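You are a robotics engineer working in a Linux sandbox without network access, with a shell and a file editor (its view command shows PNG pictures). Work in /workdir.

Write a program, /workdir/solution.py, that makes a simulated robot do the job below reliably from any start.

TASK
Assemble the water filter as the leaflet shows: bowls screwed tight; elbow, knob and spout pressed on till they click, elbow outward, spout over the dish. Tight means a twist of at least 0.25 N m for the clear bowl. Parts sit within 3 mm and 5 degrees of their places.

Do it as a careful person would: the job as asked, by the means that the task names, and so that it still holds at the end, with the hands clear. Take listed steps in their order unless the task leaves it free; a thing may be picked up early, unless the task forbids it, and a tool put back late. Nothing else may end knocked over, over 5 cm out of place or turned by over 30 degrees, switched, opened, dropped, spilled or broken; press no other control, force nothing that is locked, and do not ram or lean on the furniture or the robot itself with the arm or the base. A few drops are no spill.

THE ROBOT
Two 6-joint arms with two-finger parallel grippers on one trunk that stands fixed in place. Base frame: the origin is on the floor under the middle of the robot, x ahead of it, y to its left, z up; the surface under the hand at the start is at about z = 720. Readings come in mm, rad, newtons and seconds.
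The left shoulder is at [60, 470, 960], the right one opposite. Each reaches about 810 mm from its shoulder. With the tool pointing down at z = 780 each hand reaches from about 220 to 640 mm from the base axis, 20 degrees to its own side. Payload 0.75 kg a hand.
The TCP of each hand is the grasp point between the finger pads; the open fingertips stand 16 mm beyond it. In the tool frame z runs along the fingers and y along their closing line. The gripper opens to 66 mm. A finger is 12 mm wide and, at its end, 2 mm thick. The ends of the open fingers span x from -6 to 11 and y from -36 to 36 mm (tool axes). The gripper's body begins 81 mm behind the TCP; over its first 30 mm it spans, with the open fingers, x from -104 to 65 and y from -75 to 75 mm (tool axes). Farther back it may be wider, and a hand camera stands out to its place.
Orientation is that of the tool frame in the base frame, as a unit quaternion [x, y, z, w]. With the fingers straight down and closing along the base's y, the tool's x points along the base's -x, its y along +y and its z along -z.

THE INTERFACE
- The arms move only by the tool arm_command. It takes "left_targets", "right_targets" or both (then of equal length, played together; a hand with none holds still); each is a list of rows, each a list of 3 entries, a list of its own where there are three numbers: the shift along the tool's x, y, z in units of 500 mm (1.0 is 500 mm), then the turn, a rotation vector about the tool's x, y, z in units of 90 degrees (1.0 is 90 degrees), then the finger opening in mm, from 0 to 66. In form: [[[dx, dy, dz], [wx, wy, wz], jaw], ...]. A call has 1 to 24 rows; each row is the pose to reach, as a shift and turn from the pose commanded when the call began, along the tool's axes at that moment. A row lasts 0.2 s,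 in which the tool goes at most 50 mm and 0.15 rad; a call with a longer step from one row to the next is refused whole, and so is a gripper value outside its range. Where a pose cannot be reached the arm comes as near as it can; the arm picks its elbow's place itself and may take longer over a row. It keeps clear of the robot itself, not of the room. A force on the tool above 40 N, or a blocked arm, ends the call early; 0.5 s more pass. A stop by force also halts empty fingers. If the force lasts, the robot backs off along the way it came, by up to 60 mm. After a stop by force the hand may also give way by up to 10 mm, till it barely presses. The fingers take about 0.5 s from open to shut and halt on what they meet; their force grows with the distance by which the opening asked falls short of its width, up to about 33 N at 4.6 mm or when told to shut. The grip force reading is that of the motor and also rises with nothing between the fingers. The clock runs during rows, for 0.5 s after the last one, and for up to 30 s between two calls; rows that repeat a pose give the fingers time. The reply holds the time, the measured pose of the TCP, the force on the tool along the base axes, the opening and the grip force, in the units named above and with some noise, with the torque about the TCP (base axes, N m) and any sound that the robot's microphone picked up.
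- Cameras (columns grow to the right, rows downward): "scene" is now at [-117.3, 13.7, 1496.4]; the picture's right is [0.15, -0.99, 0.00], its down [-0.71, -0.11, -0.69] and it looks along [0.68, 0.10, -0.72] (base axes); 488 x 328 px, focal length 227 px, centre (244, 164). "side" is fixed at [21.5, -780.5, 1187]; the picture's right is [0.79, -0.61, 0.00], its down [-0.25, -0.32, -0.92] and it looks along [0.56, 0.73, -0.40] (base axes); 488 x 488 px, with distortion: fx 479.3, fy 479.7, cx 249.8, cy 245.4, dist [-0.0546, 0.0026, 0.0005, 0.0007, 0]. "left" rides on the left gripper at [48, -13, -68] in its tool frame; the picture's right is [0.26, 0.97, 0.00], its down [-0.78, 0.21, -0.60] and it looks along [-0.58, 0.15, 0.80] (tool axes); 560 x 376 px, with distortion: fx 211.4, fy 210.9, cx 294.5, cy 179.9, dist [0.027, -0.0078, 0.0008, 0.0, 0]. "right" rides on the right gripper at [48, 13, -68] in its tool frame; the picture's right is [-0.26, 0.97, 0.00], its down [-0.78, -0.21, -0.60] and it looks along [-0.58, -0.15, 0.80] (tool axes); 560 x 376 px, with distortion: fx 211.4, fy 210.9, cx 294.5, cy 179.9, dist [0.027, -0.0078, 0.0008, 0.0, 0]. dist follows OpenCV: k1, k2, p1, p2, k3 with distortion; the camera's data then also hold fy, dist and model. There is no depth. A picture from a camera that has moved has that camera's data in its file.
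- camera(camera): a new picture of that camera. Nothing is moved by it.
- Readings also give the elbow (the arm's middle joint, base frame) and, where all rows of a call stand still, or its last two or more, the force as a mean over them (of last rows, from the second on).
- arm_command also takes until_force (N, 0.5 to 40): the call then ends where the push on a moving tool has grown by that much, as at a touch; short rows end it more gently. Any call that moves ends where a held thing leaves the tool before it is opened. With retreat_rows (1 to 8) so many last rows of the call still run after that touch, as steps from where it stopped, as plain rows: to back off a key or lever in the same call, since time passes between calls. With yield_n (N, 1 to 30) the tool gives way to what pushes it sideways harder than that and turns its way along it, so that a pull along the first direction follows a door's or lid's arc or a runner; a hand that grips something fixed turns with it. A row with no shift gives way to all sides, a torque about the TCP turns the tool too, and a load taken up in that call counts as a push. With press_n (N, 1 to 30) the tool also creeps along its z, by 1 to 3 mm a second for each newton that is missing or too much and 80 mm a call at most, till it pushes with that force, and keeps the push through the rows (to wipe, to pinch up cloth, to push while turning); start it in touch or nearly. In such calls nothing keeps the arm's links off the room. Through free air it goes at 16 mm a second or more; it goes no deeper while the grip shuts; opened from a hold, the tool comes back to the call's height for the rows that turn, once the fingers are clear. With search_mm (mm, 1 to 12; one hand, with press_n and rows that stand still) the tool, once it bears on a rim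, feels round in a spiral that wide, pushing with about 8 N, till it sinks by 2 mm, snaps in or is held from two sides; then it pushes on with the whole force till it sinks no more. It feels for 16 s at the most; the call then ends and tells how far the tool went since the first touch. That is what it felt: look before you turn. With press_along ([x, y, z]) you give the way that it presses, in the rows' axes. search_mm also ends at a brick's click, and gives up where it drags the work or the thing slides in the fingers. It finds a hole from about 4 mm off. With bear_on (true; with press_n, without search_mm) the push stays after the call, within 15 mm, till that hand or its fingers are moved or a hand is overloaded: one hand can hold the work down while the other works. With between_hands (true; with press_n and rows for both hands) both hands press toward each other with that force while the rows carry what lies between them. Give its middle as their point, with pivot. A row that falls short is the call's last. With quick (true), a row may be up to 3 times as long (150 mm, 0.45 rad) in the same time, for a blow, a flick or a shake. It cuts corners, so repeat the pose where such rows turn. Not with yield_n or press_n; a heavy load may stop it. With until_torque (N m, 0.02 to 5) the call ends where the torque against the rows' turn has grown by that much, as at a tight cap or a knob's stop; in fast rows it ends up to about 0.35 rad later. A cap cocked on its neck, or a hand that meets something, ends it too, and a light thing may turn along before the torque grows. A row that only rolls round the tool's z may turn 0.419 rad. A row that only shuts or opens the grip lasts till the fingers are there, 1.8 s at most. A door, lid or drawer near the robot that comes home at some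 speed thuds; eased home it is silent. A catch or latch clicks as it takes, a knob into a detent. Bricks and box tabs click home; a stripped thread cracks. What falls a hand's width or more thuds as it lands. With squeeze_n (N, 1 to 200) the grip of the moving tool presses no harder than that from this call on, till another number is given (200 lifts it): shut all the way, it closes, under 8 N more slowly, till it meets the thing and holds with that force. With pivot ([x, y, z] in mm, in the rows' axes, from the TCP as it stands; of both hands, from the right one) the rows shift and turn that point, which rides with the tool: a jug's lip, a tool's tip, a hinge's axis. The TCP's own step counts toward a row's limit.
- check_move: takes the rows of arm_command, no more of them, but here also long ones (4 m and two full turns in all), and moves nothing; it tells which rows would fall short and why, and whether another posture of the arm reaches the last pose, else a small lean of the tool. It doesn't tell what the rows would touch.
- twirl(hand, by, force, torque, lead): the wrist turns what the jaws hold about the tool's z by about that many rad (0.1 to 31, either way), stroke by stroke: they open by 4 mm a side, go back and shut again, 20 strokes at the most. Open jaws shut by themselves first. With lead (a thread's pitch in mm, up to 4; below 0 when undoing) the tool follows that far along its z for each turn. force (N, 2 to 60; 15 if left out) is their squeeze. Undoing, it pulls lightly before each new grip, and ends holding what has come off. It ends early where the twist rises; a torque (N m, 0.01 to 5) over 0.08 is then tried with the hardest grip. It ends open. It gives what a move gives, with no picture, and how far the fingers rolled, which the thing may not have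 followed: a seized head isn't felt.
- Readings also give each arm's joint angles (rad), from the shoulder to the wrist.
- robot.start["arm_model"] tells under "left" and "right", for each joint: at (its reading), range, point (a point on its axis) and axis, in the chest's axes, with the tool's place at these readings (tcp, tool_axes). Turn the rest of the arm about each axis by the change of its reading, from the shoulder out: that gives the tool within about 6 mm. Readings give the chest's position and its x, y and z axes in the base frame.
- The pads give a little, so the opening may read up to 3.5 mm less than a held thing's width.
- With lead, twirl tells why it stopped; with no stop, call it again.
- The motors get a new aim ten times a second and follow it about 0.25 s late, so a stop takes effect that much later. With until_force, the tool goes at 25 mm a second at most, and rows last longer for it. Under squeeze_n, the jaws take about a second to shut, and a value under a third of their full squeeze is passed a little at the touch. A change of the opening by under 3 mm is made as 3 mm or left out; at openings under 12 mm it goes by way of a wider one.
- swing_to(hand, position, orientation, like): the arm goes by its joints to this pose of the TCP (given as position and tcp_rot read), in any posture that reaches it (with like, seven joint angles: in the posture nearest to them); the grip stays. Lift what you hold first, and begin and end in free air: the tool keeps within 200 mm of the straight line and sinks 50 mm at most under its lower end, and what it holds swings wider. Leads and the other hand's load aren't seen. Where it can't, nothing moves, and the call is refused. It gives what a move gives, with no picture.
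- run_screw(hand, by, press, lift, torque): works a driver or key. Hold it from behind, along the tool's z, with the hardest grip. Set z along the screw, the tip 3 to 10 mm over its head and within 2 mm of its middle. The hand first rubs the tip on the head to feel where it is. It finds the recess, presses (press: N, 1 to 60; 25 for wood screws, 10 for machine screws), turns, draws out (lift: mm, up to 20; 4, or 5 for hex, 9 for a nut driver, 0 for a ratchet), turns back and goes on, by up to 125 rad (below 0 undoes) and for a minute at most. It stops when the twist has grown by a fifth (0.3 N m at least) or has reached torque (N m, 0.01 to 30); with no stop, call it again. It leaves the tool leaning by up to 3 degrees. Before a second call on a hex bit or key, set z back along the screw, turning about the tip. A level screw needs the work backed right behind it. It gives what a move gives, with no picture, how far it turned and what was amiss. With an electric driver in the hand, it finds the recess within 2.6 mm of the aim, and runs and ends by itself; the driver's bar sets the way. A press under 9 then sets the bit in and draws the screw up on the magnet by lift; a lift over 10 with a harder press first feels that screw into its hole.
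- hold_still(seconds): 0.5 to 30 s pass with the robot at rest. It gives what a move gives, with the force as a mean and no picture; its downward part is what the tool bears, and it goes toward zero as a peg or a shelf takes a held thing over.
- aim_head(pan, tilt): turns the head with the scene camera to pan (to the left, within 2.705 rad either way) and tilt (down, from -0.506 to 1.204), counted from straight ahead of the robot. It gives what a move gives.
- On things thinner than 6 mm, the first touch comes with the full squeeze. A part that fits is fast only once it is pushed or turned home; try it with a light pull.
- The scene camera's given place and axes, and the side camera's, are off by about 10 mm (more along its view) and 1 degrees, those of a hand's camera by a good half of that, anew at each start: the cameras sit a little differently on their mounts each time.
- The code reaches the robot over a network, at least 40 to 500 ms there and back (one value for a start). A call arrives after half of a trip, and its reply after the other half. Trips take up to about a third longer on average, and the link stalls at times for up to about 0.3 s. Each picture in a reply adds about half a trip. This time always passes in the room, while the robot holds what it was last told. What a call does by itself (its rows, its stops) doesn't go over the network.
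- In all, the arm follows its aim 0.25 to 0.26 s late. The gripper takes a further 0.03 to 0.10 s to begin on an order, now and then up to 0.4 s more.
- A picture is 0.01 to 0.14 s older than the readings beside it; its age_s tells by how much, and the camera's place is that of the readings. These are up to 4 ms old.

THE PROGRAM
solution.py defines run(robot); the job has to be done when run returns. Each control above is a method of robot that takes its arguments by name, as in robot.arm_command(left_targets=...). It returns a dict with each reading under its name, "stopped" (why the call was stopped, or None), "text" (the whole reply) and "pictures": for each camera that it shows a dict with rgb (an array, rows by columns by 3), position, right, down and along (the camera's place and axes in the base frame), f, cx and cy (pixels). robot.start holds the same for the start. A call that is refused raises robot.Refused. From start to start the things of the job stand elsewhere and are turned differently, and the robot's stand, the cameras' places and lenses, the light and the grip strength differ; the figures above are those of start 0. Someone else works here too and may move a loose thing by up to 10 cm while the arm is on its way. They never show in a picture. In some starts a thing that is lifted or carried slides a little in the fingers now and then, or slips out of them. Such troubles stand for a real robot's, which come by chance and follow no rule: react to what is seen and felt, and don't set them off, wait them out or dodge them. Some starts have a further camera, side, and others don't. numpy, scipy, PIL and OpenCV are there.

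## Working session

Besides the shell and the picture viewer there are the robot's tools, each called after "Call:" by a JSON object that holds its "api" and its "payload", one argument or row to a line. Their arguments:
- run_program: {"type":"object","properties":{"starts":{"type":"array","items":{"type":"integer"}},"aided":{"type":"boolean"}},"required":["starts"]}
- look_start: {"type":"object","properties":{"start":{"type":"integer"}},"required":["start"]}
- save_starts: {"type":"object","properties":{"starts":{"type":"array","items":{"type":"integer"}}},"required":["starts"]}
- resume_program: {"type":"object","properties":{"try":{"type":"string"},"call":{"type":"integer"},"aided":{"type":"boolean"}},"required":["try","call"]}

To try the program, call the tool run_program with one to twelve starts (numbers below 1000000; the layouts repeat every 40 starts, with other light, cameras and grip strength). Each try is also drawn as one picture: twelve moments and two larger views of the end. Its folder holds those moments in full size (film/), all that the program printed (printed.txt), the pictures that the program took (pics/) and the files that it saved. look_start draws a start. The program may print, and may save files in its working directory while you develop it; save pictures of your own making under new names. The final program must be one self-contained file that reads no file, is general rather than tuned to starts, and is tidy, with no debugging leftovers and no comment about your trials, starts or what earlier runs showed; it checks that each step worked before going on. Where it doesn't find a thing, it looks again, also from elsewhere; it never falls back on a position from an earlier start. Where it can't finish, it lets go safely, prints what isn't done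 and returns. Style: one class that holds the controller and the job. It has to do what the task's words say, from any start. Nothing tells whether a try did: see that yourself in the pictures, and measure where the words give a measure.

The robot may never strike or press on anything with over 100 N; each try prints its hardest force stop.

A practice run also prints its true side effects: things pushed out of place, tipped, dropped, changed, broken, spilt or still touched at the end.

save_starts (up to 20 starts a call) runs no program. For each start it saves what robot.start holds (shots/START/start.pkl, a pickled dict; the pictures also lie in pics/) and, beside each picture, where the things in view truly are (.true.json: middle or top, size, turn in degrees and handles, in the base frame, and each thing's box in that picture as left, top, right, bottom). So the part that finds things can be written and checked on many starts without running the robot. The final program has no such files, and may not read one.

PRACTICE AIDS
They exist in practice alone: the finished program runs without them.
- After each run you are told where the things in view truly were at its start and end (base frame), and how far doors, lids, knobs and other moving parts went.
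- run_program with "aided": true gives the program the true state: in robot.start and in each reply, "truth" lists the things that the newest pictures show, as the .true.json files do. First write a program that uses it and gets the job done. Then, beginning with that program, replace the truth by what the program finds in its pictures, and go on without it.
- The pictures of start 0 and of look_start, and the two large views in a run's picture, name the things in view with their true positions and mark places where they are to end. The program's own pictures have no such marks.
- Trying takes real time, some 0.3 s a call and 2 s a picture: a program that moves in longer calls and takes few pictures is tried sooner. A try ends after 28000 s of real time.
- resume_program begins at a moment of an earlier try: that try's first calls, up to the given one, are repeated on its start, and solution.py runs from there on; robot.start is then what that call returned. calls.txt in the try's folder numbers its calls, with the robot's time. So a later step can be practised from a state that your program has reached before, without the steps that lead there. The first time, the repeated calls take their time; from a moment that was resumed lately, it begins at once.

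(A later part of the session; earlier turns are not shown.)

```bash
cd /workdir && cat dev/src/a_geo.py dev/src/b_vis.py
```

```text
"""Assembles the water filter with two soft arms and the cameras on their hands.

Lengths are in mm and angles in rad. A pose is a 4 x 4 matrix in the robot's base frame.
"""
from functools import lru_cache
from types import SimpleNamespace as NS

import cv2
import numpy as np
from scipy.sparse.csgraph import dijkstra
from scipy.spatial.transform import Rotation

cv2.setNumThreads(1)
X, Y, Z = np.eye(3)
TABLE = 720.0


# ---------------------------------------------------------------- geometry

def dot(a, b):
    return np.einsum('...i,...i', a, b)


def norm(v):
    return np.sqrt(dot(v, v))


def unit(v):
    v = np.asarray(v, float)
    return v / np.maximum(norm(v), 1e-9)[..., None]


def cross(a, b):
    return a[..., [1, 2, 0]] * b[..., [2, 0, 1]] - a[..., [2, 0, 1]] * b[..., [1, 2, 0]]


def shift(p):
    """The pose, or the poses, that shift by p."""
    p = np.asarray(p, float)
    T = np.tile(np.eye(4), p.shape[:-1] + (1, 1))
    T[..., :3, 3] = p
    return T


def spin(axis, angle):
    """The pose, or the poses, that turn about axis 0, 1 or 2."""
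    T = np.tile(np.eye(4), np.shape(angle) + (1, 1))
    i, j = (axis + 1) % 3, (axis + 2) % 3
    T[..., i, i] = T[..., j, j] = np.cos(angle)
    T[..., j, i] = np.sin(angle)
    T[..., i, j] = -T[..., j, i]
    return T


def frame(origin, z, x):
    """The pose with this origin and z axis whose x axis comes nearest to x."""
    z = unit(z)
    y = unit(cross(z, np.asarray(x, float)))
    T = shift(origin + 0 * y)
    T[..., :3, :3] = np.stack(np.broadcast_arrays(cross(y, z), y, z), -1)
    return T


def inv(T):
    back = shift(-np.einsum('...ji,...j', T[..., :3, :3], T[..., :3, 3]))
    back[..., :3, :3] = np.swapaxes(T[..., :3, :3], -1, -2)
    return back


def carry(T, points):
    """Points of a frame, seen from outside of it."""
    origin = T[..., :3, 3] if np.ndim(points) == 1 else T[..., None, :3, 3]
    return np.asarray(points, float) @ np.swapaxes(T[..., :3, :3], -1, -2) + origin


def twist(x):
    """The pose of a shift and a rotation vector."""
    T = shift(x[..., :3])
    T[..., :3, :3] = Rotation.from_rotvec(x[..., 3:]).as_matrix()
    return T


def untwist(T):
    return np.concatenate([T[..., :3, 3], Rotation.from_matrix(T[..., :3, :3]).as_rotvec()], -1)


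def angle(a, b):
    return np.arccos(np.clip(dot(unit(a), unit(b)), -1, 1))


def belief(mm, degrees, axes=np.eye(4)):
    """The information matrix of a pose that is known this well along and about some axes, given in its frame."""
    spread = np.r_[np.broadcast_to(mm, 3), np.radians(np.broadcast_to(degrees, 3))]
    J = untwist(inv(axes) @ twist(1e-4 * np.eye(6)) @ axes) * 1e4 / spread
    return J @ J.T


def mesh(*ranges):
    """All combinations of the given values, one flat array for each range."""
    return [a.ravel() for a in np.meshgrid(*ranges, indexing='ij')]


# ---------------------------------------------------------------- the arms

SIDES = dict(left=1, right=-1)
LINKS = ((2, (0, 0, 0)), (1, (59.6, 0, 300)), (1, (0, 0, 300)), (2, (0, 0, 0)), (1, (0, 0, 0)), (2, (0, 0, 199.75)))
LOW = np.array([-2.0, -1.7, 0.5, -2.9, 0.25, -2.95])
HIGH = np.array([2.0, 1.2, 2.75, 2.9, 2.12, 2.95])
# How far each joint trails its aim: by itself, for each N m of weight, and the same two against its motion.
LAG = np.array([[0, 0, 5.5, 0], [6.5, -3.6, 7, 0.8], [0, -3.2, 5.5, 0], [0, 0, 1.5, 0], [-1.5, 0, 1.5, 0], [0, 0, 3, 0]]) * 1e-3
GIVE = np.array([5.7, 5.7, 4.5, 15, 15, 30]) * 1e-3  # How far each joint gives for each N m.
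ERROR_SPREAD = np.r_[8, 8, 8, np.radians([1.5, 2, 2, 4, 4, 4]), 0.7, 0.7, 0.7, np.radians([0.3, 0.3, 0.3])]


def links(root, q):
    """The frames at the far end of each link, for joint angles q."""
    T, frames = shift(root), []
    for j, (axis, length) in enumerate(LINKS):
        T = T @ spin(axis, q[..., j]) @ shift(length)
        frames.append(T)
    return frames


def joints_for(root, T):
    """The joint angles that give the tool poses T. Out of reach, the elbow comes out straight."""
    wrist = T[..., :3, 3] - T[..., :3, 2] * LINKS[5][1][2] - root
    (offset, _, upper), lower = LINKS[1][1], LINKS[2][1][2]
    kink, upper = np.arctan2(offset, upper), np.hypot(offset, upper)
    waist = np.arctan2(wrist[..., 1], wrist[..., 0])
    bend = np.arccos(np.clip((dot(wrist, wrist) - upper ** 2 - lower ** 2) / (2 * upper * lower), -1, 1))
    shoulder = angle(wrist, Z) - np.arctan2(lower * np.sin(bend), upper + lower * np.cos(bend)) - kink
    M = spin(1, -shoulder - bend - kink) @ spin(2, -waist) @ T
    return np.stack([waist, shoulder, bend + kink, np.arctan2(M[..., 1, 2], M[..., 0, 2]),
                     np.arccos(np.clip(M[..., 2, 2], -1, 1)), np.arctan2(M[..., 2, 1], -M[..., 2, 0])], -1)


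def leverage(q, point):
    """The torque on each joint for each N that pushes up at a point of the tool."""
    frames = links(np.zeros(3), q)
    pivots = np.array([np.zeros(3)] + [T[:3, 3] for T in frames[:-1]])
    return cross(np.array([T[:3, axis] for T, (axis, _) in zip(frames, LINKS)]), carry(frames[-1], point) - pivots)[:, 2] / 1000


def lag_terms(q, trend):
    """What each joint's lag depends on: the torque of the arm's weight and which way it last went."""
    frames = links(np.zeros(3), q)
    F = [T[..., :3, 3] for T in frames]
    masses = ((0.8, F[1] / 2), (0.7, (F[1] + F[2]) / 2), (0.9, 0.45 * F[5] + 0.55 * F[2]))
    torque = np.stack([sum(dot(frames[j][..., :3, LINKS[j][0]], cross(centre - F[min(j - 1, 2) if j else 0], -9.81e-3 * mass * Z))
                           for mass, centre in masses[max(0, min(j - 1, 2)):]) for j in range(6)], -1)
    return np.stack(np.broadcast_arrays(1.0, torque, trend, trend * np.abs(torque)), -1)


def pointing(place, heading, tilt, roll=0.0):
    """A tool pose that leans by tilt from straight down toward heading, the camera behind it."""
    return shift(place) @ spin(2, heading) @ spin(1, np.pi - tilt) @ spin(2, roll)


# ---------------------------------------------------------------- seeing

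# Log brightness, red over green, blue over green, and the spreads of brightness and hue.
COLOURS = dict(white=(0.6, 0, 0, 0.4, 0.15), shade=(-0.1, 0, 0, 0.4, 0.15), grey=(0.25, 0, 0.02, 0.6, 0.14),
               black=(-1.3, -0.05, 0, 0.5, 0.18), slate=(-0.8, -0.04, 0.04, 0.45, 0.15), chrome=(0.1, 0, 0, 1.5, 0.14),
               blue=(-0.3, -0.55, 0.5, 0.7, 0.28), red=(-0.25, 0.98, -0.1, 0.6, 0.33), orange=(-0.4, 0.5, -0.5, 0.6, 0.25),
               green=(-0.45, -0.8, -0.5, 0.6, 0.28), brass=(-0.2, 0.25, -0.9, 0.6, 0.35), wood=(-0.25, 0.35, -0.42, 0.6, 0.2),
               table=(-0.15, -0.235, -0.2, 0.5, 0.12), glass=(-0.45, -0.26, -0.11, 0.3, 0.08), finger=(-1.5, 0, 0, 0.6, 0.3))
NAMES = list(COLOURS)
TONES = np.array(list(COLOURS.values()), np.float32)
BLUR = 0.3  # Pixels by which an outline looks drawn in.


def tone(rgb):
    log = np.log(rgb + 0.08)
    return np.stack([np.log(rgb.mean(-1) + 0.02), log[..., 0] - log[..., 1], log[..., 2] - log[..., 1]], -1)


def likeness(tones, known):
    """How like a known colour the tones are, from 0 to 1."""
    d = tones - known[..., :3]
    d = (d[..., 0] / known[..., 3]) ** 2 + (d[..., 1] ** 2 + d[..., 2] ** 2) / known[..., 4] ** 2
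    return 1 / (1 + 0.5 * d + 0.25 * d * d)


def shape(rounds=(), boxes=(), tubes=(), lines=(), step=3.0):
    """The edges and solids of a thing, as short pieces of rounded creases between two faces.

    rounds: foot, axis, length, radius, bore, bevel, colours of side, end and bore, and letters
    for what shows (side, foot, top; in capitals, the bore's rim). boxes: corners, bevel, colour.
    tubes: points, radius, colour. lines: ends, outward direction, number of pieces, colour.
    """
    rows, solids = [], []

    def add(points, tangent, face_a, face_b, radius, colour_a, colour_b):
        rest = np.tile([radius, NAMES.index(colour_a), NAMES.index(colour_b)], (len(points), 1))
        rows.append(np.hstack([points] + [np.broadcast_to(v, points.shape) for v in (tangent, face_a, face_b)] + [rest]))

    def along(length):
        count = max(1, round(length / step))
        return (np.arange(count)[:, None] + 0.5) / count

    for foot, axis, length, radius, bore, bevel, colours, shows in rounds:
        side, end, inner = (colours.split() * 3)[:3]
        foot, axis = np.array(foot, float), unit(axis)
        turn = 2 * np.pi * along(max(2 * np.pi * radius, 12 * step))
        across = unit(cross(axis, X if abs(axis[0]) < 0.9 else Y))
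        out = np.cos(turn) * across + np.sin(turn) * cross(axis, across)
        solids.append(np.r_[foot, axis, length, radius, bore])
        if 's' in shows:
            add(foot + axis * length * along(length), axis, 0, 0, radius, side, side)
        for letter, centre, up in (('f', foot, -axis), ('t', foot + axis * length, axis)):
            if letter in shows:
                add(centre - up * bevel + out * (radius - bevel), cross(axis, out), up, out, bevel, end, side)
            if letter.upper() in shows:
                add(centre + out * bore, cross(axis, out), up, -out, 0, end, inner)
    for low, high, bevel, colour in boxes:
        low, size = np.add(low, bevel), np.subtract(high, low) - 2 * bevel
        for i, s, t in zip(*mesh(range(3), (0, 1), (0, 1))):
            e, f, g = np.roll(np.eye(3), -i, 0)
            if i == 2 or (t, s)[i]:
                add(low + size * (s * f + t * g + e * along(size[i] / 2)), e, f * (2 * s - 1), g * (2 * t - 1), bevel, colour, colour)
    for points, radius, colour in tubes:
            add(a + (b - a) * along(norm(b - a)), unit(b - a), 0, 0, radius, colour, colour)
            solids.append(np.r_[a, unit(b - a), norm(b - a), radius, 0])
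    for a, b, out, count, colour in lines:
        add(a + (b - a) * along(count * step), unit(b - a), out, out, 0, colour, colour)
    A = np.concatenate(rows)
    return NS(points=A[:, :3], tangent=A[:, 3:6], face_a=A[:, 6:9], face_b=A[:, 9:12], radius=A[:, 12:13],
              colour_a=A[:, 13].astype(int), colour_b=A[:, 14].astype(int), solids=np.reshape(solids, (-1, 9)),
              boxes=[(np.add(low, 0.4 * bevel), np.subtract(high, 0.4 * bevel)) for low, high, bevel, _ in boxes])


def hidden(form, eye, points, grow=-0.3):
    """Which points the solids of a shape hide from the eye."""
    ray, far = unit(points - eye), norm(points - eye)[:, None] - 0.7
    foot, axis, (length, radius, bore) = form.solids[:, :3], form.solids[:, 3:6], form.solids[:, 6:].T
    start = eye - foot
    start_z, ray_z = dot(start, axis), ray @ axis.T + 1e-9
    slope = np.maximum(1 - ray_z ** 2, 1e-9)
    middle, miss = (ray_z * start_z - ray @ start.T) / slope, dot(start, start) - start_z ** 2
    wall, hole = (np.sqrt(np.maximum(middle ** 2 - (miss - r * r) / slope, 0))
                  for r in (radius + grow, np.maximum(bore - grow, 0) * (bore > 0)))
    ends = np.array([-grow - start_z, length + grow - start_z])[:, None] / ray_z
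    enter = np.maximum(np.maximum(ends.min(0), middle - wall), 0)
    leave = np.minimum(np.minimum(ends.max(0), middle + wall), far)
    hollow = np.maximum(np.minimum(leave, middle + hole) - np.maximum(enter, middle - hole), 0)
    covered = (leave - enter - hollow > 0.05).any(1)
    for low, high in form.boxes:
        ends = np.array([low - grow - eye, high + grow - eye])[:, None] / (ray + 1e-9)
        covered |= np.minimum(ends.max(0).min(1), far[:, 0]) > np.maximum(ends.min(0).max(1), 0)
    return covered


def contour(form, eye, keep=None):
    """The outlines and the borders between colours that a shape shows to the eye."""
    view = eye - form.points
    view -= form.tangent * dot(view, form.tangent)[:, None]
    sine, view = np.minimum(form.radius / (norm(view)[:, None] + 1e-9), 1), unit(view)
    aside, count = cross(form.tangent, view) * np.sqrt(1 - sine ** 2), len(view)
    normal = np.concatenate([sine * view + aside, sine * view - aside, unit(form.face_a + form.face_b)])
    source, facing_a, facing_b = np.arange(3 * count) % count, dot(view, form.face_a), dot(view, form.face_b)
    points = form.points[source] + normal * form.radius[source]
    out = np.concatenate([normal[:2 * count], form.face_b - form.face_a])
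    colour = np.concatenate([np.where(facing_a > 0, form.colour_a, form.colour_b)] * 2 + [form.colour_a])
    if keep is None:
        shown = (dot(normal, form.face_a[source]) >= 0) & (dot(normal, form.face_b[source]) >= 0)
        shown[2 * count:] = (facing_a > 0.1) & (facing_b > 0.1) & (form.colour_a != form.colour_b)
        keep = np.flatnonzero(shown)
        keep = keep[~hidden(form, eye, points[keep])]
    return NS(points=points[keep], tangent=form.tangent[source[keep]], out=out[keep], colour=colour[keep], keep=keep)


def table_colour(rgb):
    """The mean colour of the green table in a picture, which serves as white balance."""
    pixels = rgb[::3, ::3].reshape(-1, 3).astype(np.float32) + 1
    red, blue = np.log(pixels[:, [0, 2]] / pixels[:, 1:2]).T
    green = (red + blue < -0.33) & (red < -0.1) & (red > -0.7) & (blue < -0.05) & (pixels[:, 1] > 45)
    return np.median(pixels[green], 0) if green.mean() > 0.02 else None


def camera_pose(picture):
    return frame(np.array(picture['position'], float), picture['along'], picture['right'])


def make_view(picture, table):
    """A picture in balanced colours, with its lens and its camera's pose as the robot gives it."""
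    rgb = cv2.GaussianBlur(picture['rgb'].astype(np.float32), (0, 0), 0.6) * np.float32([0.77, 1, 0.8] / table)
    return NS(rgb=rgb, focal=np.array([picture['f'], picture.get('fy', picture['f'])]),
              centre=np.array([picture['cx'], picture['cy']]) - 0.5, dist=picture.get('dist', np.zeros(5)),
              pose=camera_pose(picture), free=np.ones(rgb.shape[:2], np.uint8))


def project(view, points):
    """The pixels of points in the camera's frame."""
    depth = np.maximum(points[..., 2], 1.0)
    x, y = points[..., 0] / depth, points[..., 1] / depth
    r, (k1, k2, p1, p2, k3) = np.minimum(x * x + y * y, 4), view.dist
    gain = 1 + r * (k1 + r * (k2 + r * k3))
    return np.stack([x * gain + 2 * p1 * x * y + p2 * (r + 2 * x * x),
                     y * gain + 2 * p2 * x * y + p1 * (r + 2 * y * y)], -1) * view.focal + view.centre


def sample(image, pixels):
    pixels = pixels.astype(np.float32)
    values = cv2.remap(image, pixels.reshape(-1, *pixels.shape[-2:]), None, cv2.INTER_LINEAR)
    return values.reshape(pixels.shape[:-1] + image.shape[2:])


def find_edges(view, form, T, reach, others=()):
    """Seeks a shape's edges within reach pixels. T and the poses of others are in the camera's frame."""
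    lines = contour(form, inv(T)[:3, 3])
    points, turn = carry(T, lines.points), T[:3, :3].T
    pixels = project(view, points)
    tangent, out = (project(view, points + 0.1 * v @ turn) - pixels for v in (lines.tangent, lines.out))
    normal = unit(tangent[:, ::-1] * [1, -1])
    normal *= np.sign(dot(normal, out))[:, None]
    seen = (points[:, 2] > 15) & (pixels > 3).all(1) & (pixels < np.array(view.free.shape[::-1]) - 4).all(1)
    if seen.any():
        seen &= sample(view.free, pixels) > 0
    for other, pose in others:
        seen[seen] = ~hidden(other, inv(pose)[:3, 3], carry(inv(pose), points[seen]), 1.0)
    edges = NS(points=lines.points[seen], normal=normal[seen], at=pixels[seen], keep=lines.keep[seen],
               colour=lines.colour[seen], size=10 * norm(tangent[seen]), weight=np.zeros(seen.sum()))
    if not seen.any():
        return edges
    steps = np.arange(-reach - 2, reach + 3.0)
    probes = edges.at[:, None] + steps[:, None] * edges.normal[:, None]
    rgb, free = sample(view.rgb, probes), sample(view.free, probes) > 0
    like, slope = likeness(tone(rgb), TONES[edges.colour][:, None]), norm(rgb[:, 2:] - rgb[:, :-2])
    before, here, after = slope[:, :-2], slope[:, 1:-1], slope[:, 2:]
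    leaves_colour = np.maximum(like[:, :-4], like[:, 1:-3]) - np.minimum(like[:, 4:], like[:, 3:-1])
    mirrors = edges.colour[:, None] == NAMES.index('chrome')
    score = np.clip(3 * leaves_colour, 0.3 * mirrors, 1) * np.minimum(here / 0.25, 1)
    score *= (here >= before) & (here > after) & free[:, :-4] & free[:, 4:]
    best = np.arange(len(score)), np.argmax(score * np.exp(-0.5 * (steps[2:-2] / (0.7 * reach + 0.5)) ** 2), 1)
    fine = 0.5 * (before - after)[best] / np.minimum((before - 2 * here + after)[best], -1e-6)
    edges.weight = score[best] * (score[best] > 0.1)
    edges.at = edges.at + (steps[2:-2][best[1]] + (fine + BLUR) * (edges.weight > 0))[:, None] * edges.normal
    return edges


def misses(view, edges, T):
    """How many pixels each edge is missed by, and how a twist of the shape changes that."""
    points = carry(T, edges.points)
    pixels = project(view, points + 0.01 * np.r_[np.zeros((1, 3)), T[:3, :3].T][:, None])
    slope = 100 * dot(edges.normal, pixels[1:] - pixels[0]).T
    return dot(edges.normal, edges.at - pixels[0]), np.c_[slope, cross(edges.points, slope)]


def fit(views, form, guess, known, reaches=(12, 8, 5, 3, 2), others=(), start=None):
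    """Moves a shape till its edges lie on those in the views. known is the information on the guess."""
    T, eyes = guess if start is None else start, [inv(view.pose) for view in views]
    for reach in reaches:
        found = [find_edges(view, form, eye @ T, reach, [(f, eye @ pose) for f, pose in others])
                 for view, eye in zip(views, eyes)]
        trust = np.concatenate([edges.weight * np.minimum(edges.size / 1.5, 1) for edges in found])
        if (trust > 0).sum() < 6:
            return NS(pose=T, share=0.0, count=0, merit=-np.inf, info=0 * known, edges=found)
        for scale in (0.6, 0.3, 0.25):
            miss, J = map(np.concatenate, zip(*(misses(v, e, eye @ T) for v, e, eye in zip(views, found, eyes))))
            weighted = J.T * trust / ((1 + (miss / (scale * reach)) ** 2) * (0.7 + 0.15 * reach)) ** 2
            T = T @ twist(np.linalg.solve(weighted @ J + known, weighted @ miss - known @ untwist(inv(guess) @ T)))
    hit = (trust > 0) & (np.abs(miss) < 1.2)
    return NS(pose=T, share=hit.mean(), count=int(hit.sum()), merit=3 * hit.sum() - 2 * len(hit), info=weighted @ J, edges=found)


def finger_lines(width, depth):
    """For each finger its outer edge and its pad's far edge, at these depths behind the tip."""
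    depth = np.asarray(depth, float)[:, None]
    outer = [8.2, width / 2 + 2.08, 16] + depth * [0.203, 0.435, -1]
    pad = [-1.5, width / 2 - 0.07, 16] + depth * [-0.363, 0.101, -1]
    return [(side, outer * [1, side, 1], pad * [1, side, 1]) for side in (1, -1)]


def finger_shape(width):
    lines = []
    for side, outer, pad in finger_lines(width, (0, 2, 45, 55)):
        lines += [(outer[1], outer[2], X, 30, 'finger'), (pad[1], pad[3], -side * Y, 30, 'finger'),
                  (pad[0] + 6.7 * X, pad[0] + 1.7 * X, Z, 10, 'finger')]
    return shape(lines=lines)


def mask_fingers(view, mount, width):
    for side, outer, pad in finger_lines(width, np.linspace(0, 56, 5)):
        knuckle = [(x, side * (width / 2 + y), z) for x, z in ((22, -40), (30, -49), (26, -58), (20, -72), (-30, -85)) for y in (8, 25)]
        for points in (np.r_[outer, pad, outer[:1] - 2 * X], np.r_[knuckle, pad[-1:]]):
            hull = cv2.convexHull(project(view, carry(inv(mount), points)).round().astype(np.int32))
            cv2.fillConvexPoly(view.free, hull, 0)
            cv2.polylines(view.free, [hull], True, 0, 3)


# ---------------------------------------------------------------- the table as a chart

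CELL, MARGIN = 4.0, 70


def chart(views, low=(100, -760), high=(940, 720)):
    """Cells on the table, and for each how far the views agree on a colour at some height over it."""
    cells = np.stack(np.meshgrid(*map(np.arange, low, high, (CELL, CELL)), indexing='ij'), -1).astype(np.float32)

    @lru_cache(3)
    def layer(height):
        seen = []
        for view in views:
            local = carry(inv(view.pose), np.dstack([cells, np.full(cells.shape[:2], TABLE + height)])).astype(np.float32)
            pixels, far = project(view, local), norm(local)
            weight = sample(view.free, pixels) * (local[..., 2] > 0.45 * far) * (400 / np.maximum(far, 250)) ** 3
            seen.append((weight > 0.03, weight[weight > 0.03], tone(sample(view.rgb, pixels)[weight > 0.03])))
        return seen

    @lru_cache(None)
    def agreement(colour, height):
        total, count = np.zeros((2,) + cells.shape[:2], np.float32)
        for where, weight, tones in layer(height):
            total[where] += weight * likeness(tones, TONES[NAMES.index(colour)])
            count[where] += weight
        return np.pad(total / (count + 0.02), MARGIN)

    return NS(cells=cells, agreement=agreement)


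def table_top(table):
    """The outline of the green table top on a chart."""
    green = table.agreement('table', 0)[MARGIN:-MARGIN, MARGIN:-MARGIN] > 0.45
    green = cv2.morphologyEx(green.astype(np.uint8), cv2.MORPH_OPEN, np.ones((9, 9), np.uint8))
    return cv2.boxPoints(cv2.minAreaRect(table.cells[green > 0]))


def inside(outline, places):
    """How far places lie within a rectangle."""
    inward = unit(np.roll(outline, -1, 0) - outline)
    return dot(places[..., None, :2] - outline, inward).min(-1)


def match(table, kind, rest, yaws, count, outline=None):
    """The poses, with their scores, at which a thing's probes (colour, weight, points) best find their colours.

    Each eighth of a turn gives its own best places, so that a thing's look-alike turns are all tried.
    """
    rows, columns = table.cells.shape[:2]
    rest, scores = shift(-carry(rest, kind.middle) * [1, 1, 0]) @ rest, np.zeros((len(yaws), rows, columns), np.float32)
    spots = [(2 * round(z / 2) if z < 12 else 6 * round(z / 6), x, y, colour, weight / len(points))
             for colour, weight, points in kind.probes for x, y, z in carry(rest, points)]
    for height, x, y, colour, weight in sorted(spots):
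        seen = weight * table.agreement(colour, max(height, 0))
        for score, (i, j) in zip(scores, (carry(spin(2, yaws), [x, y, 0])[:, :2] / CELL + MARGIN).round().astype(int)):
            score += seen[i:i + rows, j:j + columns]
    if outline is not None:
        scores *= inside(outline, table.cells) > 5
    found = []
    for sector in np.array_split(np.arange(len(yaws)), min(8, len(yaws))):
        score, yaw = scores[sector].max(0), yaws[sector][scores[sector].argmax(0)]
        peaks = np.argwhere((score == cv2.dilate(score, np.ones((11, 11), np.uint8))) & (score > 0.15))
        for i, j in peaks[np.argsort(-score[tuple(peaks.T)])[:count]]:
            found.append((score[i, j], shift([*table.cells[i, j], TABLE]) @ spin(2, yaw[i, j]) @ rest))
    return found


def best_of(found, count):
    return sorted(found, key=lambda entry: -entry[0])[:count]


def visibility(view, points):
    """The share of the points that lie in the free part of a view."""
    local = carry(inv(view.pose), points)
    return np.mean(sample(view.free, project(view, local)) * (local[:, 2] > 0.45 * norm(local)))
```

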